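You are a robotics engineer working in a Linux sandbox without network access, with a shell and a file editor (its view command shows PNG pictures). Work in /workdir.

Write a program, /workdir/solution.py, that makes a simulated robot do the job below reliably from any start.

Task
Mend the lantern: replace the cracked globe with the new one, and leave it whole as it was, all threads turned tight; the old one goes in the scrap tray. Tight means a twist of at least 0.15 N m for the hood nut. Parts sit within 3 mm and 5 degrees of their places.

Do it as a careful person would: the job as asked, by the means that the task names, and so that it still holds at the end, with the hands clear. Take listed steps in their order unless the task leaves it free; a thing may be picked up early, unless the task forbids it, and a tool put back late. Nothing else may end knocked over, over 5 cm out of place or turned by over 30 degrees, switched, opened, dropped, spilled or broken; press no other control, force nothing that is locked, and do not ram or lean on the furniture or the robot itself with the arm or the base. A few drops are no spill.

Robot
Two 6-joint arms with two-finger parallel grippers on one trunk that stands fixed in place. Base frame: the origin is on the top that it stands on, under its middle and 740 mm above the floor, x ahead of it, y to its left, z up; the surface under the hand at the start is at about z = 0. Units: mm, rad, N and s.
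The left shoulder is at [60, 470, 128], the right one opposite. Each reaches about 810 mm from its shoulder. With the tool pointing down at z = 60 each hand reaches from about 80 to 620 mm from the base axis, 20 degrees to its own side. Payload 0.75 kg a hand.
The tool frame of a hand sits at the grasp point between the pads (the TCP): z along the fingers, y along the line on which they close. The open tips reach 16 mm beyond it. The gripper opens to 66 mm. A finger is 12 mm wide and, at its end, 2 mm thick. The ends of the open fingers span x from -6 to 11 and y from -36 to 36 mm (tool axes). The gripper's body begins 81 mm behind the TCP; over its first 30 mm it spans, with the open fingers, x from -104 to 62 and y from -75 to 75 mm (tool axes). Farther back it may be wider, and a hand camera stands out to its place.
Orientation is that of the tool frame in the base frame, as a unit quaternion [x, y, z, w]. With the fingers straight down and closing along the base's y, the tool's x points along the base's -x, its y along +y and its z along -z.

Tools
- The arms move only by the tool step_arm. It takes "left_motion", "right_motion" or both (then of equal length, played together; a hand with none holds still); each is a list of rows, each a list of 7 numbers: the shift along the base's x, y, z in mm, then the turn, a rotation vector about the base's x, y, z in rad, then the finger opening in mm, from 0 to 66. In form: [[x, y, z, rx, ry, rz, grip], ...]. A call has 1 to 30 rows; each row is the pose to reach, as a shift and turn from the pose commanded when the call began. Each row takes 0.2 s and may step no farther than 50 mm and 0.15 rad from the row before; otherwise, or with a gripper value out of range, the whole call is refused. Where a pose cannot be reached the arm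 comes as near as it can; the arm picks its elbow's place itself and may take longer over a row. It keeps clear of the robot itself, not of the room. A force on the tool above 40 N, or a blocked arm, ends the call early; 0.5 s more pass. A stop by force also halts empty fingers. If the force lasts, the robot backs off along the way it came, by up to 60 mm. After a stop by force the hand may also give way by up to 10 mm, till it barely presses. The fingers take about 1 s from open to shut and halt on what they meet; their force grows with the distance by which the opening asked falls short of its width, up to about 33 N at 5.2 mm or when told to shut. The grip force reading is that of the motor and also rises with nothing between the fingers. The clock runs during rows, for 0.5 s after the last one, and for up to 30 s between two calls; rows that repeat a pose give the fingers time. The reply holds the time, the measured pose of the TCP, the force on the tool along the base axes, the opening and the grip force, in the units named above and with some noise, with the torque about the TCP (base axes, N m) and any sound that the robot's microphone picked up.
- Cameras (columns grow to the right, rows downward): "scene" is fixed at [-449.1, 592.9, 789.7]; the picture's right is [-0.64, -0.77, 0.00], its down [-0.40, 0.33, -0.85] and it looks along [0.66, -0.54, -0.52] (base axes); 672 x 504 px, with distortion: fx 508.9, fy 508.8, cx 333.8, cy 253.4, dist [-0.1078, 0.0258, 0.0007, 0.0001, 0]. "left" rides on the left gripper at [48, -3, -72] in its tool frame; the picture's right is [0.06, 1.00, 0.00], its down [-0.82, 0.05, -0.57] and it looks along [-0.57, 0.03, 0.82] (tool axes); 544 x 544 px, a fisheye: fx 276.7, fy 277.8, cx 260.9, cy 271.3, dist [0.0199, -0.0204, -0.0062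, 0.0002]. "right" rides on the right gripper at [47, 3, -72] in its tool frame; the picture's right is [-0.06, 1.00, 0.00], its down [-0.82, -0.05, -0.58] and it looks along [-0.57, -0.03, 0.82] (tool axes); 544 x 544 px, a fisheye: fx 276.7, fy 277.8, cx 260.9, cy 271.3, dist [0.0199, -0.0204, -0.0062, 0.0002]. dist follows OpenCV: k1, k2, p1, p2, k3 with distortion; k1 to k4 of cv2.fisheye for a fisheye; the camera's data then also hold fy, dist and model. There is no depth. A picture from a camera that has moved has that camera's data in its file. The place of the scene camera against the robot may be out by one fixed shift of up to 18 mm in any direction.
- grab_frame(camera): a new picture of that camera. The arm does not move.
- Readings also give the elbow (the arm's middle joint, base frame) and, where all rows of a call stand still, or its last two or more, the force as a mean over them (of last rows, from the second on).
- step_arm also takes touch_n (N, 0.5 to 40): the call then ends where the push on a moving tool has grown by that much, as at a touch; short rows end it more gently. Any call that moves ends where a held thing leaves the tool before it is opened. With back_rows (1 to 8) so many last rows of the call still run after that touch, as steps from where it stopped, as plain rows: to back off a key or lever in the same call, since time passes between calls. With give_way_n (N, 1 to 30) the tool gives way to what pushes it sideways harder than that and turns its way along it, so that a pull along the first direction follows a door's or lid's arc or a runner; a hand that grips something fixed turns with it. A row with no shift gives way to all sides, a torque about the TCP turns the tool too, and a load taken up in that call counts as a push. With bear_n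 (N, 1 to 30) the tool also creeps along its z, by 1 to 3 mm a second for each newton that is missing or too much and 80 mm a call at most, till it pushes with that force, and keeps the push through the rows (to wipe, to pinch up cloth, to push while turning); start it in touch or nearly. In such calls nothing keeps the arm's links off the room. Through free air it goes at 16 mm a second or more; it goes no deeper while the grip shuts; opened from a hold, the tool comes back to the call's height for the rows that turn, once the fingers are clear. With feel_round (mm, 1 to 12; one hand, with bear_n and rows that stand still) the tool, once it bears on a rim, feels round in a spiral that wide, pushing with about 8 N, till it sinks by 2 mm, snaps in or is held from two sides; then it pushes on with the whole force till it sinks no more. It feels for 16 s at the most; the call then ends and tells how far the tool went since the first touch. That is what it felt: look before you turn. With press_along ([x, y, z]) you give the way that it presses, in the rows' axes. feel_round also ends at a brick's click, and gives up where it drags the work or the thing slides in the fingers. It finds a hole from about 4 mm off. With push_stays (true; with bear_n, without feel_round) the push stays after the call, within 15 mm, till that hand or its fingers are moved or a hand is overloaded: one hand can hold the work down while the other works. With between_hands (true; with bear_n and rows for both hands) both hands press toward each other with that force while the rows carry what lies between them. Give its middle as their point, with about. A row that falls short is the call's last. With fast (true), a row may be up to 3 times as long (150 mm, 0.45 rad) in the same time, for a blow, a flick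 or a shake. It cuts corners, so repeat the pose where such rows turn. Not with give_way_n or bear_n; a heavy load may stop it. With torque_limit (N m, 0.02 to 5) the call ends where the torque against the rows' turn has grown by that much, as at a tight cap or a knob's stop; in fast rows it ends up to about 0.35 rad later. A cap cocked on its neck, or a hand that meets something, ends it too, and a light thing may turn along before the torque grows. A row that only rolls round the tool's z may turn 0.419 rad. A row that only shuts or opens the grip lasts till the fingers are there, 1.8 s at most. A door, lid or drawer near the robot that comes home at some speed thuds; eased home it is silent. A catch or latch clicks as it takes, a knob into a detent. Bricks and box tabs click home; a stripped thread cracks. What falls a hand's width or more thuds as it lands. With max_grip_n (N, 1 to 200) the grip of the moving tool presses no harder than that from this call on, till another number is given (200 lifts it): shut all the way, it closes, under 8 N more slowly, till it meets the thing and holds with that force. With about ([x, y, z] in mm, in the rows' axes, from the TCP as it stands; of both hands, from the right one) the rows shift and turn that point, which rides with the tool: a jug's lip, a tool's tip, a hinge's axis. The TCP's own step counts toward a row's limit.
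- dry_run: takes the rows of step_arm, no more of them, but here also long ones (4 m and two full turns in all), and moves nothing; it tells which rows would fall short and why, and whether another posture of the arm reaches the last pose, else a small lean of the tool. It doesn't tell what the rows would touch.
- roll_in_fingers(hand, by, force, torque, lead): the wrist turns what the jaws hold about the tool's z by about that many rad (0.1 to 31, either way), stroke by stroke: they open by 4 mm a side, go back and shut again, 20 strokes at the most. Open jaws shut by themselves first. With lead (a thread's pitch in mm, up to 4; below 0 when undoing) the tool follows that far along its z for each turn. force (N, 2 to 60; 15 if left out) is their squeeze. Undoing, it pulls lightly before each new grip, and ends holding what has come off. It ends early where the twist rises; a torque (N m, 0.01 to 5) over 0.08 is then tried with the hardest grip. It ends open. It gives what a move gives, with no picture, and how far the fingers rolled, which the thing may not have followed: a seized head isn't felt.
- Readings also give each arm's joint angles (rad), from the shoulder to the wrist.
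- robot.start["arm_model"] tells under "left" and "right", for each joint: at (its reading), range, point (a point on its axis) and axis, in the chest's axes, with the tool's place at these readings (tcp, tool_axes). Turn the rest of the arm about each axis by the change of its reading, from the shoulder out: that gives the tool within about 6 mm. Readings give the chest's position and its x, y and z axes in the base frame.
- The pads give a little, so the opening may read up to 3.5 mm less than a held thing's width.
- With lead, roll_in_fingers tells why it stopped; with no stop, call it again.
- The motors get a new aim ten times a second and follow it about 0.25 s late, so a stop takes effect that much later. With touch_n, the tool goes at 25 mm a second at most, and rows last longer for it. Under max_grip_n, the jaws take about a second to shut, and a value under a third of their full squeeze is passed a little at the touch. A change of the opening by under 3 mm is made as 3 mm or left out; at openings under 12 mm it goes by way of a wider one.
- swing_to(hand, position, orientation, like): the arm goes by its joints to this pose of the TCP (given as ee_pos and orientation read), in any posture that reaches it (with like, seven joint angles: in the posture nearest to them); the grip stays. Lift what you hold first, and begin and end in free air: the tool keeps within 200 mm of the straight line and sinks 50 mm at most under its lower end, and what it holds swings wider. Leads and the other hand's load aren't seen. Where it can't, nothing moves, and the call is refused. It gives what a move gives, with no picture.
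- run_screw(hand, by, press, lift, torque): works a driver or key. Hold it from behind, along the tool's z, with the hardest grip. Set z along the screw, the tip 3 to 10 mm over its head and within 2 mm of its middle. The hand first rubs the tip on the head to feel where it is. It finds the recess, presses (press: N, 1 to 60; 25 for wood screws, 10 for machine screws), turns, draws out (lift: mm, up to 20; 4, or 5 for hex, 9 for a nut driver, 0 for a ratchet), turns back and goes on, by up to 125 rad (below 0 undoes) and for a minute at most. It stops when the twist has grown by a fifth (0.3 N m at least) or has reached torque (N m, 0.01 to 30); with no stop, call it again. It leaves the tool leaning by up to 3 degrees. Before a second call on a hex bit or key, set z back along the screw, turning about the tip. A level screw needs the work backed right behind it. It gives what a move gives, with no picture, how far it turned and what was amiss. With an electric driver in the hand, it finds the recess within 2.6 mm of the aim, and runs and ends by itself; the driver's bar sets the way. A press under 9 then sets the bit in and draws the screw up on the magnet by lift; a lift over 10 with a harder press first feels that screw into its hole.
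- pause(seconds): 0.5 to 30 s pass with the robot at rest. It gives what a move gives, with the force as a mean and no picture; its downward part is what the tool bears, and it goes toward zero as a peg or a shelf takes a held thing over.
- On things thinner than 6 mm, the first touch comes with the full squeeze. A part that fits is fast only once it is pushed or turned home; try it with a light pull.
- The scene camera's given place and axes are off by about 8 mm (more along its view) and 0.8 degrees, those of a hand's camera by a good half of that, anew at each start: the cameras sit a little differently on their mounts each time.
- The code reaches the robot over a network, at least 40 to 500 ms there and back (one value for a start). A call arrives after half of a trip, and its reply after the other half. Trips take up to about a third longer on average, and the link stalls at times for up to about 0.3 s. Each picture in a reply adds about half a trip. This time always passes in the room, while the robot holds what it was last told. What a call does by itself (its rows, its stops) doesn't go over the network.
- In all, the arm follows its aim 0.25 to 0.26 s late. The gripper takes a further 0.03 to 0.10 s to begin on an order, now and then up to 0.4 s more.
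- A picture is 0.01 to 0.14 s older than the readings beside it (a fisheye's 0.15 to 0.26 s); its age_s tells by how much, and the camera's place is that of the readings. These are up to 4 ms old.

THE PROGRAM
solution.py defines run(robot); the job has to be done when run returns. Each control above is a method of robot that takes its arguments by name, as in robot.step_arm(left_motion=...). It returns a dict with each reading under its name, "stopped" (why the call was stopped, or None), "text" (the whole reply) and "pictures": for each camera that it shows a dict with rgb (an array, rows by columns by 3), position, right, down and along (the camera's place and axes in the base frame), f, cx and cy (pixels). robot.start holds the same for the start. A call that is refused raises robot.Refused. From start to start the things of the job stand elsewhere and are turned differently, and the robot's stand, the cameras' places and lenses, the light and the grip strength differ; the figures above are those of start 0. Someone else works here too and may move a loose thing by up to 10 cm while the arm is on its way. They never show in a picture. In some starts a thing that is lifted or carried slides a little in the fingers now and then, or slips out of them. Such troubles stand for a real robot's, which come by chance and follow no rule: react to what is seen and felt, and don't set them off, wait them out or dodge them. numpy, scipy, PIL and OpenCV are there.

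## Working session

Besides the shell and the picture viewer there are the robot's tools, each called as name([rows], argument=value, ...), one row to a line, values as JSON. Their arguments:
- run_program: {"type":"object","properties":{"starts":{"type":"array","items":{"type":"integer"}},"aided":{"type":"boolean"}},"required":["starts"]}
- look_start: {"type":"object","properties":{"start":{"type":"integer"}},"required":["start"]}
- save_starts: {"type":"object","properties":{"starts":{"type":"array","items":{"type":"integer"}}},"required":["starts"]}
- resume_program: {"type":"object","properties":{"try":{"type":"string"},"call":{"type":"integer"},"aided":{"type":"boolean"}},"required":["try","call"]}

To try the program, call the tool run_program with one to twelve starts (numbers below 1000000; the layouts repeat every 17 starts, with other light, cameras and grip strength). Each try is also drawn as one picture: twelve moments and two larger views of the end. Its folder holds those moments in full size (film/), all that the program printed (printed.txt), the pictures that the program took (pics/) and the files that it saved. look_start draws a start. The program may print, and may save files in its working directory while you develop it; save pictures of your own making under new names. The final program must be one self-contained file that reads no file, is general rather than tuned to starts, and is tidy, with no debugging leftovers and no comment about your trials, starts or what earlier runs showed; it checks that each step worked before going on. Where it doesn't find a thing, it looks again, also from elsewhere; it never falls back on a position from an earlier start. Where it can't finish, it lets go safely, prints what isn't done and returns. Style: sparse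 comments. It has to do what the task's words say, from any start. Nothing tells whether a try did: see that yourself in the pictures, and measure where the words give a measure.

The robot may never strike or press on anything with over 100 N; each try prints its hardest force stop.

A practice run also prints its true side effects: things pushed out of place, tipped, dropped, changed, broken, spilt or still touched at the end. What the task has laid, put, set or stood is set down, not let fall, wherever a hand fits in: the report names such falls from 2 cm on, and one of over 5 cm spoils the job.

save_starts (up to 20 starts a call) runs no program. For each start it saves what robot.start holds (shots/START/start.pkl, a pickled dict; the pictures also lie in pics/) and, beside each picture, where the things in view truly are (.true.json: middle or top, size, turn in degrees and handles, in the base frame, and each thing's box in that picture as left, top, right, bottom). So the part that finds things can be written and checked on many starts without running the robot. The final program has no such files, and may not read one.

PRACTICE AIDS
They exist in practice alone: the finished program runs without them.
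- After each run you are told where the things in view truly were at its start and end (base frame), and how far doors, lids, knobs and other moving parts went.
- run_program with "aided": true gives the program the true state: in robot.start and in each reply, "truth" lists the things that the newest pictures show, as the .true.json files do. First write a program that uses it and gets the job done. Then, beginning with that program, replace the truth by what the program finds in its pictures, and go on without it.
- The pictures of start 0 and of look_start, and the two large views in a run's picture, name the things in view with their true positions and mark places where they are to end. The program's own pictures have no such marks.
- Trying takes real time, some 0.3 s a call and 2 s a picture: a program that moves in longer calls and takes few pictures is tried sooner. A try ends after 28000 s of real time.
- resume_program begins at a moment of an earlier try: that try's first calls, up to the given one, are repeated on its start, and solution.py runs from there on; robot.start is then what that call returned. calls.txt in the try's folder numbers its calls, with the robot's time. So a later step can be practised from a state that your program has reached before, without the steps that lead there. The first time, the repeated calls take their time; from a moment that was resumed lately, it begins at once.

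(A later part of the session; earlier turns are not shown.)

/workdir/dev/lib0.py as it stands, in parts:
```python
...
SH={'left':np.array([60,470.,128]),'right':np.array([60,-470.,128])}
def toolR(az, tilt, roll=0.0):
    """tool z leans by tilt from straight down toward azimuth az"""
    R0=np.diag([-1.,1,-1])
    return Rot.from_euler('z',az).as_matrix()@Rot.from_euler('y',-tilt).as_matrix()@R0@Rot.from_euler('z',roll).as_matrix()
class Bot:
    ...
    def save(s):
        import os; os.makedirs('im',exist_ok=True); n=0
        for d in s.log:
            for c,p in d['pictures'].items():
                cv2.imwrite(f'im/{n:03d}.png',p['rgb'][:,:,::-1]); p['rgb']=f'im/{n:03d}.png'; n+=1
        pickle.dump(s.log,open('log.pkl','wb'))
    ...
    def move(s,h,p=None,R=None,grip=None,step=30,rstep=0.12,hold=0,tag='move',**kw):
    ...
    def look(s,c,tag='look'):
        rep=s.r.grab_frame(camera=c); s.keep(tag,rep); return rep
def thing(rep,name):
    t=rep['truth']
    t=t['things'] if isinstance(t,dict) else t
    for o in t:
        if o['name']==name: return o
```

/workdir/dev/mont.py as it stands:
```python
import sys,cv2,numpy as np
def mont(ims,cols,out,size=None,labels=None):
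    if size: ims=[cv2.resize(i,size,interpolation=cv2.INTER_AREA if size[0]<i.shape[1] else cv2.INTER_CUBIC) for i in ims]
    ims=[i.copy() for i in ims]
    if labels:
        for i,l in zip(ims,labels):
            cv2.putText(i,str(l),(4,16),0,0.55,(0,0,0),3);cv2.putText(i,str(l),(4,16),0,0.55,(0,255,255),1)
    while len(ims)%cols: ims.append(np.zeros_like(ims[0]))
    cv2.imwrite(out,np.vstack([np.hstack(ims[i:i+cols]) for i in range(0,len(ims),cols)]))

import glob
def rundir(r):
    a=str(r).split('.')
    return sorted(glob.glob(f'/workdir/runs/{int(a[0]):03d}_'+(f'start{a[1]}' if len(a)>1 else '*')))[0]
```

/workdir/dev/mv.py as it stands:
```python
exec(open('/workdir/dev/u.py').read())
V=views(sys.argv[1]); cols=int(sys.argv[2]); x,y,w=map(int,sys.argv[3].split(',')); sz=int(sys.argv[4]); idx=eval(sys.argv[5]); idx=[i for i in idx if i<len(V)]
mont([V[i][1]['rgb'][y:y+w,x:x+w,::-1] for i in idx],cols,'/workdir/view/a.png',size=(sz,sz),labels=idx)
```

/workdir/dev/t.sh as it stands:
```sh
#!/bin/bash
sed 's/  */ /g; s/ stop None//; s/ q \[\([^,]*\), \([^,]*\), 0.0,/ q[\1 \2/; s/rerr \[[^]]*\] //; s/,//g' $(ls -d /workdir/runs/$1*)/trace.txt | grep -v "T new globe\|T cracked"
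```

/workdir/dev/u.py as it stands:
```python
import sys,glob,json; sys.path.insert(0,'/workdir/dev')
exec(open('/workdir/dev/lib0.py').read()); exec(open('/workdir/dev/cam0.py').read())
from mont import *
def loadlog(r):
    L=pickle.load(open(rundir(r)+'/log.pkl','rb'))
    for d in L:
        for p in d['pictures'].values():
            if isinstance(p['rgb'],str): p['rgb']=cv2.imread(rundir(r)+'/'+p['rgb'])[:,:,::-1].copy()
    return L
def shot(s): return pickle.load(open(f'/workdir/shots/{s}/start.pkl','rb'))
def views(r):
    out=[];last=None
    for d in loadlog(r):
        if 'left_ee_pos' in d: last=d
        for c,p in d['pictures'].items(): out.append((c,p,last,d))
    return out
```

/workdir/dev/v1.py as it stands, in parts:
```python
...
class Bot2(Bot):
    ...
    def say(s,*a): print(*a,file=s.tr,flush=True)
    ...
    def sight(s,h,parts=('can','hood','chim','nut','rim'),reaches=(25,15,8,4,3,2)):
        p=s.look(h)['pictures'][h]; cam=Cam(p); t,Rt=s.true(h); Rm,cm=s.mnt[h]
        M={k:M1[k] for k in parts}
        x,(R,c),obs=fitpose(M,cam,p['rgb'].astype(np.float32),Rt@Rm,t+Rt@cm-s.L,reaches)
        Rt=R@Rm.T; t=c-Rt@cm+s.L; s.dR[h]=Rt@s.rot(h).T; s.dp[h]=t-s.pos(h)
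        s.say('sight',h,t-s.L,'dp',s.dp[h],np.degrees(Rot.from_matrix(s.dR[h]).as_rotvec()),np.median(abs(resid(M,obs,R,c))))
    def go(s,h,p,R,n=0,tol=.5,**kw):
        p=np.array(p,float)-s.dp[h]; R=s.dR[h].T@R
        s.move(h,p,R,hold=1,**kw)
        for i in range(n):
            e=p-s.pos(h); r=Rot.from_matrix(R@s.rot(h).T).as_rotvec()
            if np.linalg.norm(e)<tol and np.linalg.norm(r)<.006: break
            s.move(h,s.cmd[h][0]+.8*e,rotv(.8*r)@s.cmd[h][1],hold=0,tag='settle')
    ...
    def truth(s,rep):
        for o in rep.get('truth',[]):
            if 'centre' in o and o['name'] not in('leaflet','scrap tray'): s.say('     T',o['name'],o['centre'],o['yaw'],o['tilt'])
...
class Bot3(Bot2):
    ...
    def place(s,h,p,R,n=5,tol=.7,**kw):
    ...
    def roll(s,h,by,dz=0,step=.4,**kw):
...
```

View /workdir/start0/pics/000_scene.png

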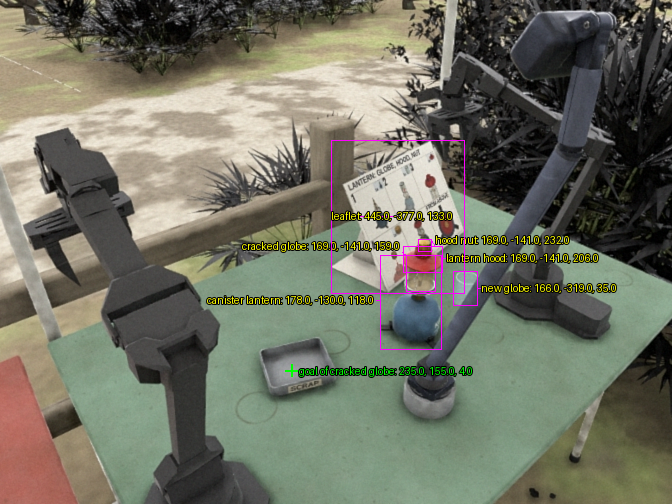

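View /workdir/start0/pics/000_right.png

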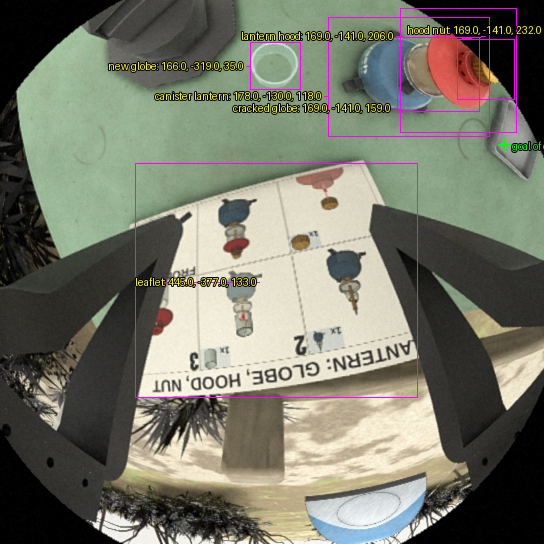

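```bash
cd /workdir; cat shots/5/pics/000_right.true.json | python3 -c "
import json,sys
for o in json.load(sys.stdin): print(o)"; bash dev/t.sh 010 | cut -c1-220 | head -70; ls runs/010_start5; cat runs/010_start5/calls.txt | cut -c1-150| head -70
```

```text
time_s
things
move t=4.6 pos [210.6 -28.6 210.8] err [-0.74 5.05 -9.2 ] F [-1.3 7.5 -0.8] T [0.11 0.11 0.04] gap 66.0 gf 0.2 q[1.281 0.052 1.847 -0.028 0.3 0.037] 
move t=7.5 pos [ 242.9 -140.1 306. ] err [-0.1 -1.1 -4. ] F [-3.4 -6.7 -7.5] T [0.05 -0.09 -0.09] gap 66.0 gf 0.0 q[1.061 0.11 1.169 0.005 1.873 0.002] 
sight right [ 4.12 -8.28 303.49] dp [ 4.22 -7.18 -2.51] [-1.96 0.95 -0.24] 0.1181239377094317
move t=8.8 pos [ 242.2 -130.6 275.3] err [ 3.42 1.22 -7.21] F [4.7 8.6 4.3] T [-0.1 -0.01 0.11] gap 66.0 gf 0.1 q[1.073 0.091 1.302 0.007 1.731 0.005] 
roll t=10.8 pos [ 239. -133.7 277.9] err [ 0.22 -1.88 -4.61] F [-0.5 -2.1 -2.3] T [-0.11 0.05 0.06] gap 66.0 gf 0.1 q[1.087 0.087 1.297 -0.009 1.752 2.806] 
sight right [ 0.41 -1.64 275.25] dp [ 4.41 -6.94 -2.65] [-2.82 0.88 -0.26] 0.10377733073492856
move t=12.2 pos [ 239.6 -130.5 236.9] err [ 1.01 1.56 -6.75] F [5.2 8.6 3.8] T [-0.05 -0.01 0.04] gap 43.9 gf 0.1 q[1.086 0.079 1.445 -0.003 1.611 2.815] 
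dither t=15.2 pos [ 237.9 -131.5 237.1] err [-0.69 0.56 -6.55] F [1.5 3.8 -0.2] T [0.0 0.02 -0.01] gap 43.9 gf 0.0 q[1.087 0.068 1.457 -0.002 1.602 2.817] 
 e [ 0.69 -0.56 6.55] [ 2.21 -0.5 0.14]
dither t=18.3 pos [ 238.5 -131.5 243.4] err [-0.79 1.12 -6.81] F [2.8 3.9 0.0] T [0.11 -0.01 -0.04] gap 43.9 gf 0.1 q[1.08 0.045 1.466 0.01 1.58 2.806] 
 e [ 0.09 -0.56 0.25] [ 0.05 -0.08 -0.19]
sight right [ 0.34 0.66 240.48] dp [ 4.84 -6.84 -2.92] [-2.67 0.66 -0.26] 0.12325534789760748
move t=20.8 pos [ 238.4 -131.7 243.5] err [-0.89 0.92 -6.71] F [2.8 5.5 1.7] T [-0.1 0.19 0.0] gap 23.5 gf 19.1 q[1.08 0.044 1.466 0.009 1.58 2.806] 
roll t=24.3 pos [ 238. -134.2 245. ] err [-1.29 -1.58 -5.21] F [-3.5 -5.6 -0.8] T [0.11 0.07 -0.07] gap 23.2 gf 19.1 q[1.07 0.038 1.47 0.024 1.585 -2.793] 
 T canister lantern [255.0 -134.0 119.0] -66.0 1
 T lantern hood [242.0 -141.0 207.0] -66.0 1
 T hood nut [242.0 -141.0 234.0] -105.0 1
move t=25.8 pos [ 238.3 -134.2 245. ] err [-0.99 -1.58 -6.11] F [-0.3 -0.7 -1.0] T [-0.09 0.09 -0.09] gap 36.1 gf 0.1 q[1.072 0.038 1.47 0.023 1.585 -2.796] 
roll t=29.2 pos [ 238.7 -135.3 246.3] err [-0.59 -2.68 -4.81] F [-1.9 -5.7 -3.6] T [0.09 -0.05 0.08] gap 36.1 gf 0.1 q[1.075 0.03 1.477 0.009 1.578 2.793] 
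move t=31.1 pos [ 237.5 -135.3 246.7] err [-1.79 -2.68 -4.41] F [-2.9 -6.7 1.1] T [0.14 -0.15 0.11] gap 23.7 gf 18.9 q[1.077 0.031 1.471 0.01 1.583 2.805] 
roll t=34.6 pos [ 236.2 -134.1 247.2] err [-3.09 -1.48 -3.91] F [-4.2 -6.5 0.8] T [0.14 0.08 -0.1] gap 23.5 gf 18.1 q[1.075 0.033 1.47 0.024 1.587 -2.784] 
 T canister lantern [254.0 -133.0 118.0] -64.0 0
 T lantern hood [242.0 -140.0 206.0] -64.0 0
 T hood nut [242.0 -139.0 234.0] -141.0 0
move t=36.0 pos [ 237.9 -134.6 247.5] err [-1.39 -1.98 -4.51] F [-2.2 -4.8 -2.9] T [0.03 0.07 -0.09] gap 36.3 gf 0.1 q[1.075 0.033 1.468 0.016 1.587 -2.794] 
roll t=39.5 pos [ 238.7 -135.1 247.1] err [-0.59 -2.48 -4.91] F [-2.0 -4.1 -3.0] T [0.08 -0.04 0.1] gap 36.3 gf 0.2 q[1.075 0.033 1.47 0.01 1.585 2.791] 
move t=41.3 pos [ 237.2 -134.8 247.3] err [-2.09 -2.18 -4.71] F [-0.2 -2.2 -1.0] T [-0.12 0.15 0.1] gap 23.7 gf 19.4 q[1.079 0.033 1.468 0.012 1.587 2.805] 
roll t=44.8 pos [ 236.3 -134.1 247.9] err [-2.99 -1.48 -4.11] F [-4.2 -6.3 -0.5] T [0.15 0.14 -0.11] gap 23.5 gf 18.6 q[1.073 0.033 1.466 0.026 1.588 -2.786] 
 T canister lantern [254.0 -133.0 118.0] -64.0 0
 T lantern hood [242.0 -140.0 206.0] -64.0 0
 T hood nut [242.0 -139.0 235.0] -176.0 0
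move t=46.2 pos [ 238. -134.8 247.9] err [-1.29 -2.18 -5.01] F [-1.5 -4.5 -2.5] T [0.01 0.08 -0.01] gap 36.3 gf 0.1 q[1.073 0.033 1.466 0.017 1.588 -2.794] 
roll t=49.7 pos [ 239. -135.6 249. ] err [-0.29 -2.98 -3.91] F [-2.2 -4.5 -2.9] T [-0.08 0.03 0.05] gap 36.3 gf 0.1 q[1.075 0.031 1.466 0.007 1.588 2.794] 
move t=51.6 pos [ 237.2 -134.7 249.6] err [-2.09 -2.08 -3.31] F [-3.5 -6.2 0.6] T [0.12 -0.11 0.09] gap 23.7 gf 19.1 q[1.079 0.033 1.461 0.01 1.593 2.805] 
roll t=55.2 pos [ 236.2 -134. 249.5] err [-3.09 -1.38 -3.41] F [-3.7 -6.9 -0.2] T [0.19 0.05 -0.09] gap 23.5 gf 19.0 q[1.073 0.033 1.459 0.028 1.595 -2.786] 
 T canister lantern [254.0 -133.0 118.0] -64.0 0
 T lantern hood [242.0 -140.0 206.0] -64.0 0
 T hood nut [242.0 -139.0 236.0] 149.0 0
move t=56.6 pos [ 237.7 -134.7 249.8] err [-1.59 -2.08 -4.01] F [-2.4 -1.9 -2.2] T [-0.07 0.1 -0.03] gap 36.3 gf 0.1 q[1.073 0.033 1.459 0.019 1.593 -2.794] 
roll t=60.1 pos [ 237.9 -135.2 249.6] err [-1.39 -2.58 -4.21] F [-2.7 -5.8 -4.2] T [0.11 -0.04 0.07] gap 36.3 gf 0.0 q[1.077 0.033 1.461 0.01 1.593 2.794] 
move t=61.9 pos [ 237.3 -134.3 249.6] err [-1.99 -1.68 -4.21] F [-2.8 -5.0 -0.3] T [0.12 -0.15 0.09] gap 23.7 gf 18.8 q[1.079 0.035 1.459 0.012 1.593 2.803] 
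roll t=65.3 pos [ 236.7 -133.8 250.4] err [-2.59 -1.18 -3.41] F [-2.8 -4.6 -0.3] T [0.21 0.11 -0.11] gap 23.5 gf 18.2 q[1.073 0.033 1.459 0.026 1.593 -2.787] 
 T canister lantern [254.0 -133.0 118.0] -64.0 0
 T lantern hood [242.0 -139.0 206.0] -64.0 0
 T hood nut [242.0 -139.0 236.0] 113.0 0
move t=66.8 pos [ 237.5 -134.1 251.4] err [-1.79 -1.48 -3.31] F [-2.7 -3.6 -2.7] T [0.05 0.04 -0.04] gap 36.3 gf 0.0 q[1.073 0.037 1.45 0.021 1.602 -2.793] 
roll t=70.3 pos [ 238.7 -135.7 250. ] err [-0.59 -3.08 -4.71] F [-3.2 -5.6 -3.6] T [0.07 -0.1 0.07] gap 36.3 gf 0.0 q[1.075 0.033 1.459 0.01 1.595 2.791] 
move t=72.1 pos [ 237.3 -134.3 250.1] err [-1.99 -1.68 -4.61] F [-3.9 -6.0 0.1] T [0.07 -0.19 -0.08] gap 23.7 gf 19.6 q[1.079 0.035 1.457 0.012 1.595 2.803] 
roll t=75.6 pos [ 236.7 -134.4 250.7] err [-2.59 -1.78 -4.01] F [-4.1 -5.5 -0.1] T [0.2 0.13 -0.07] gap 23.2 gf 18.1 q[1.072 0.033 1.457 0.026 1.595 -2.784] 
 T canister lantern [255.0 -133.0 118.0] -65.0 0
 T lantern hood [242.0 -140.0 206.0] -65.0 0
 T hood nut [242.0 -139.0 237.0] 77.0 0
move t=77.1 pos [ 237.3 -135.2 251.7] err [-1.99 -2.58 -3.91] F [-3.8 -7.3 -4.4] T [0.11 0.02 -0.08] gap 36.3 gf 0.0 q[1.073 0.035 1.452 0.021 1.604 -2.796] 
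roll t=80.6 pos [ 238.1 -134.9 250. ] err [-1.19 -2.28 -5.61] F [-2.5 -4.8 -4.3] T [0.08 -0.09 0.07] gap 36.3 gf 0.1 q[1.075 0.033 1.459 0.012 1.593 2.794] 
move t=82.3 pos [ 237.6 -134.5 250.8] err [-1.69 -1.88 -4.81] F [-2.3 -4.4 0.3] T [0.08 0.03 -0.01] gap 23.5 gf 18.4 q[1.077 0.033 1.457 0.014 1.595 2.805] 
roll t=85.7 pos [ 237.5 -134.8 251.9] err [-1.79 -2.18 -3.71] F [-3.2 -7.0 0.5] T [0.13 0.06 -0.05] gap 23.2 gf 18.2 q[1.07 0.035 1.45 0.026 1.604 -2.789] 
 T canister lantern [255.0 -133.0 118.0] -65.0 0
 T lantern hood [242.0 -140.0 206.0] -65.0 0
 T hood nut [243.0 -140.0 239.0] 40.0 3
move t=87.2 pos [ 238.8 -135.4 252.1] err [-0.49 -2.78 -4.41] F [-1.8 -4.3 -3.9] T [0.02 0.08 -0.08] gap 36.3 gf 0.1 q[1.072 0.035 1.45 0.017 1.604 -2.798] 
roll t=90.6 pos [ 239.1 -135.4 252.7] err [-0.19 -2.78 -3.81] F [-3.0 -6.6 -4.3] T [0.12 -0.01 0.06] gap 36.3 gf 0.0 q[1.075 0.033 1.45 0.01 1.602 2.794] 
move t=92.5 pos [ 238.4 -134.5 252.8] err [-0.89 -1.88 -3.71] F [-0.2 -0.8 0.9] T [-0.12 0.09 0.02] gap 23.5 gf 18.6 q[1.077 0.035 1.447 0.01 1.602 2.803] 
roll t=96.0 pos [ 237.9 -134.4 252.9] err [-1.39 -1.78 -3.61] F [-1.1 -1.8 0.0] T [-0.09 0.11 -0.05] gap 23.2 gf 18.0 q[1.07 0.035 1.447 0.024 1.604 -2.787] 
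 T canister lantern [255.0 -133.0 118.0] -65.0 0
 T lantern hood [242.0 -140.0 206.0] -65.0 0
 T hood nut [243.0 -139.0 238.0] 4.0 2
move t=97.4 pos [ 238.7 -134.8 254. ] err [-0.59 -2.18 -3.41] F [-3.2 -5.8 -5.0] T [0.14 0.01 -0.06] gap 36.3 gf 0.1 q[1.07 0.038 1.44 0.019 1.611 -2.798] 
roll t=100.8 pos [ 238.3 -135. 253.9] err [-0.99 -2.38 -3.51] F [-4.3 -6.6 -3.8] T [0.07 -0.07 0.09] gap 36.3 gf 0.0 q[1.077 0.033 1.447 0.01 1.604 2.789] 
move t=102.7 pos [ 238.5 -134.6 254. ] err [-0.79 -1.98 -3.41] F [-3.0 -6.1 -0.2] T [0.06 -0.05 0.06] gap 23.7 gf 17.0 q[1.077 0.035 1.443 0.01 1.606 2.803] 
roll t=106.1 pos [ 237.3 -134.9 254.6] err [-1.99 -2.28 -2.81] F [-3.3 -4.6 -0.3] T [0.01 0.1 -0.05] gap 23.5 gf 19.2 q[1.072 0.03 1.447 0.024 1.604 -2.786] 
calls.txt
film
film.png
im
log.pkl
pics
printed.txt
solution.py
trace.txt
1 4.6 s step_arm
2 7.5 s step_arm
3 7.6 s grab_frame
4 8.8 s step_arm
5 10.8 s step_arm
6 11.0 s grab_frame
7 12.2 s step_arm
8 15.2 s step_arm
9 18.3 s step_arm
10 18.4 s grab_frame
11 18.6 s grab_frame
12 20.8 s step_arm
13 24.3 s step_arm
14 24.5 s grab_frame
15 25.8 s step_arm
16 29.2 s step_arm
17 31.1 s step_arm
18 34.6 s step_arm
19 34.7 s grab_frame
20 36.0 s step_arm
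21 39.5 s step_arm
22 41.3 s step_arm
23 44.8 s step_arm
24 44.9 s grab_frame
25 46.2 s step_arm
26 49.7 s step_arm
27 51.6 s step_arm
28 55.2 s step_arm
29 55.3 s grab_frame
30 56.6 s step_arm
31 60.1 s step_arm
32 61.9 s step_arm
33 65.3 s step_arm
34 65.5 s grab_frame
35 66.8 s step_arm
36 70.3 s step_arm
37 72.1 s step_arm
38 75.6 s step_arm
39 75.8 s grab_frame
40 77.1 s step_arm
41 80.6 s step_arm
42 82.3 s step_arm
43 85.7 s step_arm
44 85.9 s grab_frame
45 87.2 s step_arm
46 90.6 s step_arm
47 92.5 s step_arm
48 96.0 s step_arm
49 96.1 s grab_frame
50 97.4 s step_arm
51 100.8 s step_arm
52 102.7 s step_arm
53 106.1 s step_arm
54 106.3 s grab_frame
55 108.4 s step_arm
56 109.5 s step_arm
57 109.6 s grab_frame
58 110.7 s step_arm
59 110.8 s grab_frame
60 112.0 s step_arm
61 112.2 s grab_frame
62 113.3 s step_arm
63 113.4 s grab_frame
```

```bash
cd /workdir; cat > dev/rp.py <<'E'
import glob
class Replay:
    def __init__(s,robot,run,n):
        d=glob.glob(f'/workdir/runs/{run}*')[0]; s.L=pickle.load(open(d+'/log.pkl','rb'))[:n+1]; s.i=1; s.robot=robot; s.Refused=robot.Refused
        for e in s.L:
            for p in e['pictures'].values(): p['rgb']=cv2.imread(d+'/'+p['rgb'])[:,:,::-1].copy()
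        s.start=s.L[0]
    def __getattr__(s,name):
        def f(**kw):
            if s.i<len(s.L): s.i+=1; return s.L[s.i-1]
            return getattr(s.robot,name)(**kw)
        return f
E
cat > dev/mk.sh <<'E'
#!/bin/bash
cd /workdir; cat dev/lib0.py dev/cam0.py dev/v0.py dev/v1.py dev/rp.py dev/$1.py > solution.py
E
cat > dev/e7.py <<'E'
def run(robot):
    t0=time.time(); robot=Replay(robot,'010',53)
    b=Bot3(robot,thing(robot.start,'hood nut')['centre']); L=b.L; Z=np.array([0,0,1.])
    try:
        h,o='right','left'
        az=np.arctan2(*(L-SH[o])[1::-1]); u=np.array([np.cos(az),np.sin(az),0]); azo,uo=az,u
        b.go(o,L-u*110+Z*220,toolR(az,np.radians(55)))
        az=np.arctan2(*(L-SH[h])[1::-1]); R=toolR(az,0)
        b.go(h,L+Z*310,R); b.sight(h)
        b.go(h,L+Z*280,R); b.roll(h,2.8); R=toolR(az,0,2.8); b.sight(h)
        b.place(h,L+Z*241,R,grip=44); b.sight(h,reaches=(6,3,2)); b.look(o)
        for i in range(9):
            b.move(h,grip=0,max_grip_n=20,hold=2)
            b.roll(h,-5.6)
            if i==8: break
            b.truth(b.look(o))
            b.move(h,b.cmd[h][0]+Z*.9,grip=36,hold=1); b.roll(h,5.6)
        b.say('==== live')
        for i in range(3):
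            b.move(h,b.cmd[h][0]+Z*8,hold=1); b.truth(b.look(o)); b.look(h)
        b.roll(h,2.8); b.sight(h,parts=('can','hood','chim','rim'),reaches=(6,3,2))
        R=toolR(az,0); N=L+[110,-70,0]
        b.go(h,N+Z*280,R); b.truth(b.look(o)); b.look(h)
        b.go(h,N+Z*50,R); b.truth(b.look(h))
        for i in range(8):
            b.move(h,b.cmd[h][0]-Z*4,hold=1); b.truth(b.look(h))
            if b.last[h+'_ft_force'][2]>12: break
        b.move(h,grip=40,hold=2); b.truth(b.look(h))
        b.move(h,b.cmd[h][0]+Z*60); b.truth(b.look(h))
        b.go(h,N+Z*280,R,grip=52)
        b.go(h,L+Z*270,R); b.sight(h,parts=('can','hood','chim','rim'))
        b.place(h,L+Z*260,R); b.sight(h,parts=('can','hood','chim','rim'),reaches=(6,3,2))
        b.move(h,b.cmd[h][0]-Z*38,hold=1); b.sight(h,parts=('can','hood','chim','rim'),reaches=(6,3,2)); b.look(o)
        b.move(h,grip=0,max_grip_n=15,hold=2); b.truth(b.look(o)); b.look(h)
        for dz in (10,15,20,20):
            b.move(h,b.cmd[h][0]+Z*dz,hold=1); b.truth(b.look(o)); b.look(h)
        b.move(h,b.cmd[h][0]+Z*20+[60,-140,0]); b.look(o)
        b.go(o,L-uo*70+Z*200,toolR(azo,np.radians(50))); b.truth(b.look(o))
        b.go(o,L-uo*40+Z*270,toolR(azo,np.radians(35))); b.truth(b.look(o))
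    finally:
        b.save(); print('real',time.time()-t0)
E
bash dev/mk.sh e7
```

```text
(no output)
```

resume_program(try="010_start5", call=53, aided=true)

```text
start 5: the program ran to its end; ended at 161 s after 68 calls; force stops 0; side effects: globe hood is still touched; picture: runs/011_start5/film.png
truly, at the start (base frame, mm): canister lantern middle [256.0, -134.0, 118.0], turned -68.0 degrees; new globe middle [82.0, -221.0, 35.0], turned -15.0 degrees; lantern hood middle [243.0, -139.0, 206.0], turned -68.0 degrees; hood nut middle [243.0, -139.0, 232.0], turned -68.0 degrees; cracked globe middle [243.0, -139.0, 159.0], turned -68.0 degrees; scrap tray top [287.0, 79.0, 4.0], turned -122.0 degrees; leaflet middle [463.0, -509.0, 133.0], turned -93.0 degrees
truly, at the end (base frame, mm): canister lantern middle [255.0, -135.0, 118.0], turned -65.0 degrees; new globe middle [82.0, -221.0, 35.0], turned -15.0 degrees; lantern hood middle [300.0, -277.0, 294.0], turned -65.0 degrees; hood nut middle [348.0, -209.0, 10.0], turned 168.0 degrees; cracked globe middle [242.0, -142.0, 159.0], turned -65.0 degrees; scrap tray top [287.0, 79.0, 4.0], turned -122.0 degrees; scrap tray middle [287.0, 79.0, 14.0], turned -122.0 degrees; leaflet middle [463.0, -509.0, 133.0], turned -93.0 degrees
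real 158.38732743263245
```

```bash
cd /workdir; ls runs; bash dev/t.sh 011 | sed -n '/==== live/,$p' | cut -c1-200 | grep -v canister
```

```text
002_start6
003_start15
003_start5
004_start15
004_start5
005_start5
006_start5
007_start5
008_start5
009_start5
010_start5
011_start5
==== live
move t=107.6 pos [ 238. -135. 261.1] err [-1.29 -2.38 -4.31] F [-3.8 -6.9 -5.9] T [0.12 0.0 -0.05] gap 23.5 gf 19.6 q[1.072 0.037 1.419 0.021 1.632 -2.798] 
 T lantern hood [242.0 -140.0 206.0] -65.0 0
 T hood nut [243.0 -140.0 245.0] -34.0 3
move t=109.2 pos [ 237.8 -135. 269.3] err [-1.49 -2.38 -4.11] F [-3.4 -6.9 -4.3] T [0.09 0.03 -0.03] gap 23.5 gf 19.3 q[1.072 0.038 1.388 0.021 1.66 -2.798] 
 T lantern hood [242.0 -140.0 206.0] -65.0 0
 T hood nut [243.0 -140.0 253.0] -34.0 3
move t=110.7 pos [ 237.9 -134.9 277.9] err [-1.39 -2.28 -3.51] F [-4.1 -5.7 -4.8] T [0.1 -0.03 -0.03] gap 23.5 gf 19.3 q[1.072 0.044 1.351 0.021 1.689 -2.798] 
 T lantern hood [242.0 -140.0 206.0] -65.0 0
 T hood nut [243.0 -140.0 262.0] -34.0 3
roll t=113.1 pos [ 241.1 -130.8 274.1] err [ 1.81 1.82 -7.31] F [5.9 7.9 3.8] T [-0.08 0.09 0.1] gap 23.5 gf 19.5 q[1.066 0.049 1.36 0.026 1.662 -0.01] 
sight right [ 3.24 3.23 271.21] dp [ 5.14 -4.97 -2.89] [-2.22 1.01 -0.24] 0.08756566164166532
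move t=115.2 pos [ 345.7 -204.5 279. ] err [-2.16 -0.47 -3.89] F [-6.2 -4.3 -5.3] T [0.08 -0.06 -0.08] gap 23.5 gf 19.3 q[0.733 0.101 1.274 0.031 1.738 -0.33] 
 T lantern hood [242.0 -140.0 206.0] -65.0 0
 T hood nut [346.0 -211.0 263.0] 166.0 3
move t=118.1 pos [ 345.9 -205.6 53.2] err [-1.96 -1.57 0.31] F [0.6 0.1 3.3] T [-0.08 0.08 -0.04] gap 23.5 gf 19.4 q[0.731 0.222 1.89 0.035 0.99 -0.356] 
 T lantern hood [242.0 -140.0 206.0] -65.0 0
 T hood nut [347.0 -210.0 36.0] 166.0 2
move t=119.3 pos [ 346.1 -205.4 49. ] err [-1.76 -1.37 0.11] F [0.3 0.6 2.1] T [-0.11 0.03 -0.05] gap 23.5 gf 19.1 q[0.731 0.23 1.895 0.035 0.976 -0.356] 
 T lantern hood [242.0 -140.0 206.0] -65.0 0
 T hood nut [347.0 -210.0 32.0] 166.0 2
move t=120.6 pos [ 345.2 -206.1 44.6] err [-2.66 -2.07 -0.29] F [-0.1 0.0 2.9] T [-0.1 0.01 -0.02] gap 23.5 gf 20.0 q[0.731 0.236 1.904 0.035 0.963 -0.356] 
 T lantern hood [242.0 -140.0 206.0] -65.0 0
 T hood nut [347.0 -211.0 28.0] 166.0 2
move t=122.0 pos [ 345.2 -206.1 41.7] err [-2.66 -2.07 0.81] F [0.9 1.3 2.1] T [-0.09 0.05 -0.05] gap 23.5 gf 19.6 q[0.731 0.241 1.908 0.035 0.953 -0.358] 
 T lantern hood [242.0 -140.0 206.0] -65.0 0
 T hood nut [347.0 -211.0 25.0] 166.0 2
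move t=123.2 pos [ 346. -205.6 37.3] err [-1.86 -1.57 0.41] F [1.0 0.3 2.7] T [-0.11 0.05 -0.06] gap 23.5 gf 19.5 q[0.731 0.251 1.911 0.035 0.941 -0.358] 
 T lantern hood [242.0 -140.0 206.0] -65.0 0
 T hood nut [347.0 -210.0 20.0] 166.0 2
move t=124.5 pos [ 345.9 -205.6 33.7] err [-1.96 -1.57 0.81] F [1.0 -0.1 3.3] T [-0.11 0.06 -0.02] gap 23.5 gf 19.3 q[0.731 0.258 1.913 0.037 0.93 -0.358] 
 T lantern hood [242.0 -140.0 206.0] -65.0 0
 T hood nut [347.0 -210.0 17.0] 166.0 2
move t=125.7 pos [ 346.2 -205.5 29.7] err [-1.66 -1.47 0.81] F [0.0 0.7 3.1] T [-0.09 0.03 -0.06] gap 23.5 gf 19.5 q[0.731 0.265 1.918 0.037 0.918 -0.36] 
 T lantern hood [242.0 -140.0 206.0] -65.0 0
 T hood nut [347.0 -210.0 13.0] 166.0 2
move t=127.0 pos [ 346.5 -204.8 26.8] err [-1.36 -0.77 1.91] F [0.1 0.8 7.3] T [-0.13 0.04 -0.05] gap 23.5 gf 19.7 q[0.731 0.272 1.92 0.037 0.908 -0.36] 
 T lantern hood [242.0 -140.0 206.0] -65.0 0
 T hood nut [348.0 -210.0 10.0] 166.0 2
move t=128.2 pos [ 346.9 -204.6 26.4] err [-0.96 -0.57 5.51] F [0.0 0.5 11.3] T [-0.25 0.09 -0.1] gap 23.5 gf 18.4 q[0.731 0.272 1.922 0.037 0.902 -0.36] 
 T lantern hood [242.0 -140.0 206.0] -65.0 0
 T hood nut [348.0 -209.0 10.0] 168.0 1
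move t=129.9 pos [ 345.8 -205.9 22. ] err [-2.06 -1.87 1.11] F [-0.1 0.0 2.6] T [-0.03 0.05 -0.01] gap 40.5 gf 0.0 q[0.731 0.281 1.925 0.037 0.897 -0.36] 
 T lantern hood [242.0 -140.0 206.0] -65.0 0
 T hood nut [348.0 -209.0 10.0] 168.0 0
move t=131.2 pos [ 342.5 -208.7 69.6] err [ -5.36 -4.67 -11.29] F [1.2 -0.1 -3.7] T [0.1 -0.02 0.03] gap 40.5 gf 0.1 q[0.731 0.201 1.859 0.033 1.075 -0.358] 
 T lantern hood [242.0 -140.0 206.0] -65.0 0
 T hood nut [348.0 -209.0 10.0] 168.0 0
move t=133.6 pos [ 345.6 -205.4 278.1] err [-2.26 -1.37 -4.79] F [-5.5 -5.6 -5.7] T [0.11 -0.04 0.09] gap 52.4 gf 0.0 q[0.731 0.099 1.279 0.03 1.735 -0.342] 
move t=135.5 pos [ 239.3 -133.1 265.9] err [ 1.44 0.93 -6.99] F [4.4 7.8 4.9] T [-0.12 0.07 0.08] gap 52.4 gf 0.0 q[1.075 0.066 1.363 0.01 1.686 0.002] 
sight right [ 1.81 0.91 262.96] dp [ 5.51 -4.99 -2.94] [-2.19 1.17 -0.26] 0.08343958472216613
move t=136.6 pos [ 239.5 -133.2 255.9] err [ 2.01 0.81 -7.04] F [4.7 7.4 2.7] T [-0.08 0.06 0.14] gap 52.4 gf 0.1 q[1.075 0.063 1.4 0.01 1.653 0.002] 
dither t=139.7 pos [ 237.5 -134. 256.6] err [ 0.01 0.01 -6.34] F [1.6 3.4 0.6] T [0.03 -0.01 0.0] gap 52.4 gf 0.0 q[1.082 0.056 1.408 0.003 1.651 0.012] 
 e [-0.01 -0.01 6.34] [ 0.66 -0.61 -0.02]
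dither t=142.7 pos [ 236.9 -134.2 262.2] err [-0.59 -0.18 -7.08] F [0.4 1.9 -0.1] T [-0.12 -0.01 -0.01] gap 52.4 gf 0.0 q[1.086 0.049 1.398 0.0 1.656 0.014] 
 e [0.59 0.19 0.74] [ 0.17 -0.23 -0.02]
dither t=145.8 pos [ 237.3 -133.5 263.4] err [-0.55 0.41 -6.32] F [0.5 2.8 0.3] T [-0.01 0.01 -0.06] gap 52.4 gf 0.1 q[1.086 0.047 1.398 -0.002 1.653 0.014] 
 e [ 0.19 -0.51 -0.46] [-0.16 0.1 -0.02]
sight right [ 0.11 0.46 260.25] dp [ 5.81 -5.04 -3.15] [-2.25 1.24 -0.27] 0.10510484966892134
move t=147.2 pos [ 237.9 -132.9 224.7] err [ 0.05 1.01 -7.02] F [4.0 8.5 2.6] T [-0.09 0.08 -0.05] gap 52.4 gf 0.1 q[1.086 0.044 1.531 -0.002 1.524 0.014] 
sight right [ 0.38 1.7 221.54] dp [ 5.48 -4.4 -3.16] [-2.18 0.94 -0.24] 0.12284713587225227
move t=149.9 pos [ 238. -133.2 224.7] err [ 0.15 0.71 -7.02] F [3.4 5.4 1.9] T [0.02 0.07 0.05] gap 35.2 gf 12.6 q[1.086 0.042 1.532 -0.002 1.524 0.014] 
 T lantern hood [242.0 -140.0 206.0] -65.0 0
 T hood nut [348.0 -209.0 10.0] 168.0 0
move t=151.4 pos [ 237.6 -134.3 231.9] err [-0.25 -0.39 -9.82] F [0.2 1.1 -4.4] T [0.09 -0.09 0.03] gap 35.2 gf 12.2 q[1.086 0.042 1.508 -0.003 1.553 0.014] 
 T lantern hood [242.0 -141.0 214.0] -65.0 0
 T hood nut [348.0 -209.0 10.0] 168.0 0
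move t=152.9 pos [ 237.1 -135. 248.5] err [-0.75 -1.09 -8.22] F [-0.5 -3.2 -3.7] T [0.11 -0.01 0.06] gap 35.2 gf 12.9 q[1.086 0.042 1.452 -0.003 1.609 0.014] 
 T lantern hood [241.0 -142.0 230.0] -65.0 0
 T hood nut [348.0 -209.0 10.0] 168.0 0
move t=154.3 pos [ 236.4 -135.9 270.8] err [-1.45 -1.99 -5.92] F [-2.8 -4.8 -4.4] T [0.1 -0.03 0.05] gap 35.2 gf 12.5 q[1.086 0.042 1.379 -0.003 1.677 0.014] 
 T lantern hood [241.0 -143.0 252.0] -65.0 0
 T hood nut [348.0 -209.0 10.0] 168.0 0
move t=155.8 pos [ 236.3 -135.9 293.3] err [-1.55 -1.99 -3.42] F [-3.9 -7.1 -6.3] T [0.07 -0.07 0.0] gap 35.2 gf 12.5 q[1.087 0.054 1.286 -0.003 1.752 0.014] 
 T lantern hood [240.0 -143.0 275.0] -65.0 0
 T hood nut [348.0 -209.0 10.0] 168.0 0
move t=158.1 pos [ 299.8 -271.4 312.9] err [ 1.95 2.51 -3.82] F [5.8 4.7 3.6] T [0.03 -0.09 -0.1] gap 35.2 gf 12.8 q[0.677 -0.154 1.459 0.023 1.791 -0.384] 
move t=159.5 pos [219.5 -68.2 191.4] err [-3.36 3.76 -8.6 ] F [-3.4 8.3 -2.2] T [-0.1 0.05 0.06] gap 66.0 gf 0.0 q[1.285 0.216 1.649 -0.009 0.414 0.014] 
 T lantern hood [300.0 -277.0 294.0] -65.0 1
 T hood nut [348.0 -209.0 10.0] 168.0 0
move t=161.2 pos [228.4 -99.2 261.1] err [-3.09 1.49 -8.9 ] F [-4.5 12.1 -6.3] T [-0.07 -0.04 0.07] gap 66.0 gf 0.0 q[1.285 0.459 0.927 -0.002 1.157 0.009] 
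 T lantern hood [300.0 -277.0 294.0] -65.0 1
 T hood nut [348.0 -209.0 10.0] 168.0 0
```

```bash
cd /workdir; python3 - <<'E'
exec(open('/workdir/dev/u.py').read())
V=views('11'); print(len(V)); print([(i,v[0],v[2]['time']) for i,v in enumerate(V) if v[2]['time']>106])
E
```

```text
52
[(15, 'left', 107.6), (16, 'right', 107.6), (17, 'left', 109.2), (18, 'right', 109.2), (19, 'left', 110.7), (20, 'right', 110.7), (21, 'right', 113.1), (22, 'left', 115.2), (23, 'right', 115.2), (24, 'right', 118.1), (25, 'right', 119.3), (26, 'right', 120.6), (27, 'right', 122.0), (28, 'right', 123.2), (29, 'right', 124.5), (30, 'right', 125.7), (31, 'right', 127.0), (32, 'right', 128.2), (33, 'right', 129.9), (34, 'right', 131.2), (35, 'right', 135.5), (36, 'right', 145.8), (37, 'right', 147.2), (38, 'left', 147.2), (39, 'left', 149.9), (40, 'right', 149.9), (41, 'left', 151.4), (42, 'right', 151.4), (43, 'left', 152.9), (44, 'right', 152.9), (45, 'left', 154.3), (46, 'right', 154.3), (47, 'left', 155.8), (48, 'right', 155.8), (49, 'left', 158.1), (50, 'left', 159.5), (51, 'left', 161.2)]
```

```bash
cd /workdir; python3 dev/mv.py 11 3 0,0,544 544 "[19,20,24,34,37,48]"; cp view/a.png view/b.png; python3 dev/mv.py 11 2 0,0,544 700 "[45,49,50,51]"
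```

```text
(no output)
```

View /workdir/view/b.png

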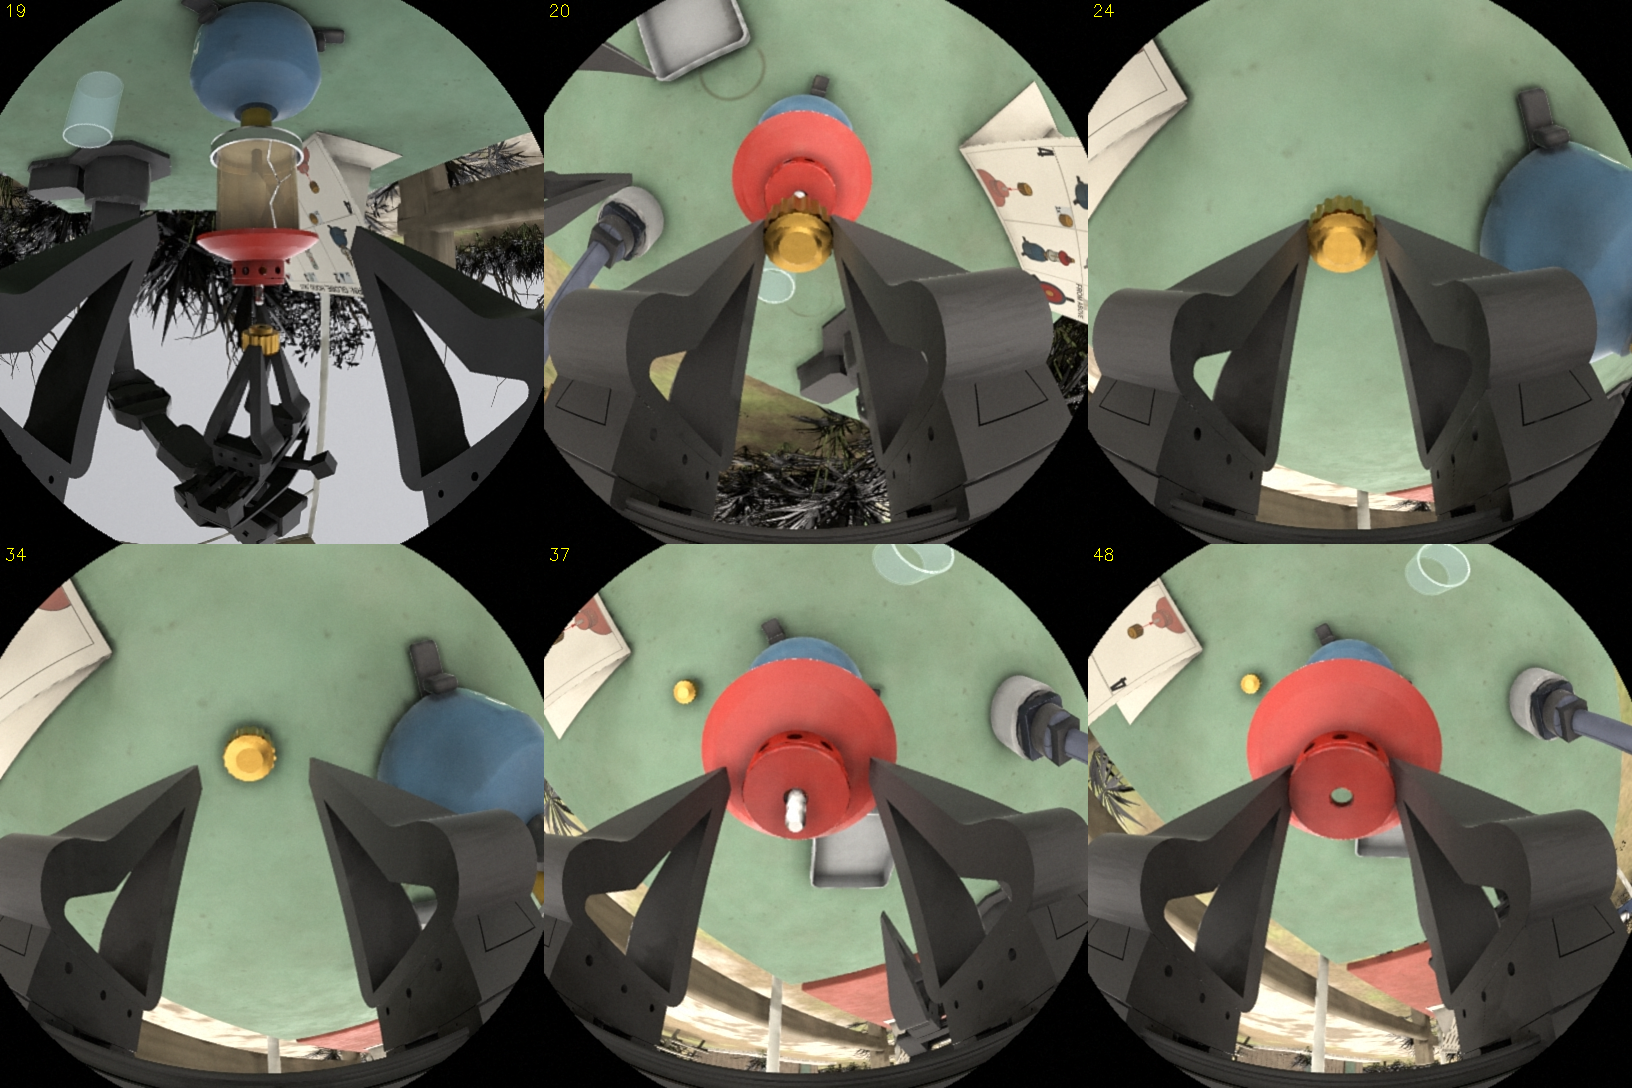

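View /workdir/view/a.png

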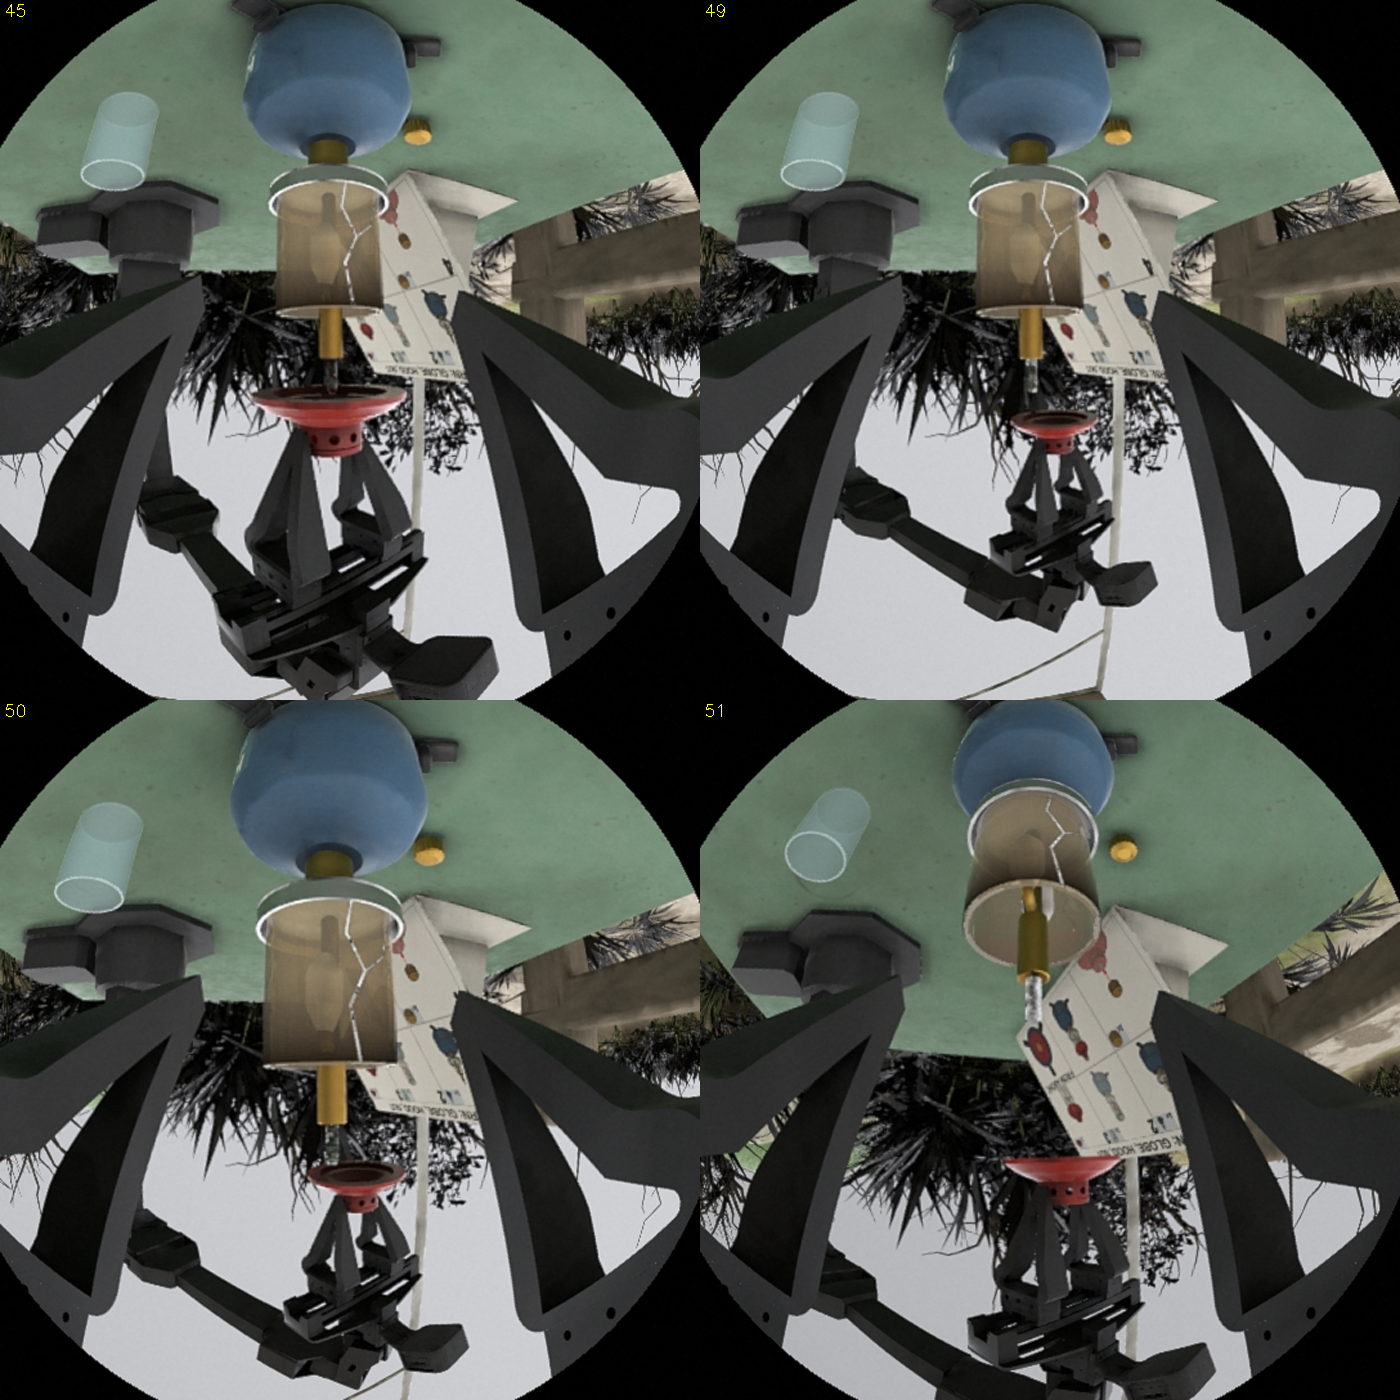

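```bash
cd /workdir; cat dev/chk1.py; python3 - <<'E'
exec(open('/workdir/dev/u.py').read())
V=views('11')
def c(i,x,y,w): return cv2.resize(V[i][1]['rgb'][y:y+w,x:x+w,::-1],(500,500),interpolation=cv2.INTER_CUBIC)
mont([c(45,190,230,140),c(50,200,260,150),c(51,190,130,150),c(37,190,170,130),c(48,190,170,130),c(19,220,270,90)],3,'view/a.png')
E
```

```text
exec(open('/workdir/dev/u.py').read()); exec(open('/workdir/dev/v0.py').read())
M,D=pickle.load(open('/workdir/dev/fit1.pkl','rb'))
for run in('4.5','4.15'):
    V=views(run)
    for h in('right','left'):
        (Rm,cm),x,e=mount(h,[(p,rd) for c,p,rd,d in V if c==h][:12]); print(run,h,x,e)
        for d in D:
            if d['run']==run and d['h']==h:
                rd=d['rd']; Rt=d['R']@Rm.T; t=d['c']-Rt@cm+d['L']; Rr=Rot.from_quat(rd[h+'_orientation']).as_matrix()
                print(d['i'],t-rd[h+'_ee_pos'],np.degrees(Rot.from_matrix(Rt@Rr.T).as_rotvec()),np.array(rd[h+'_joint angles']))
```

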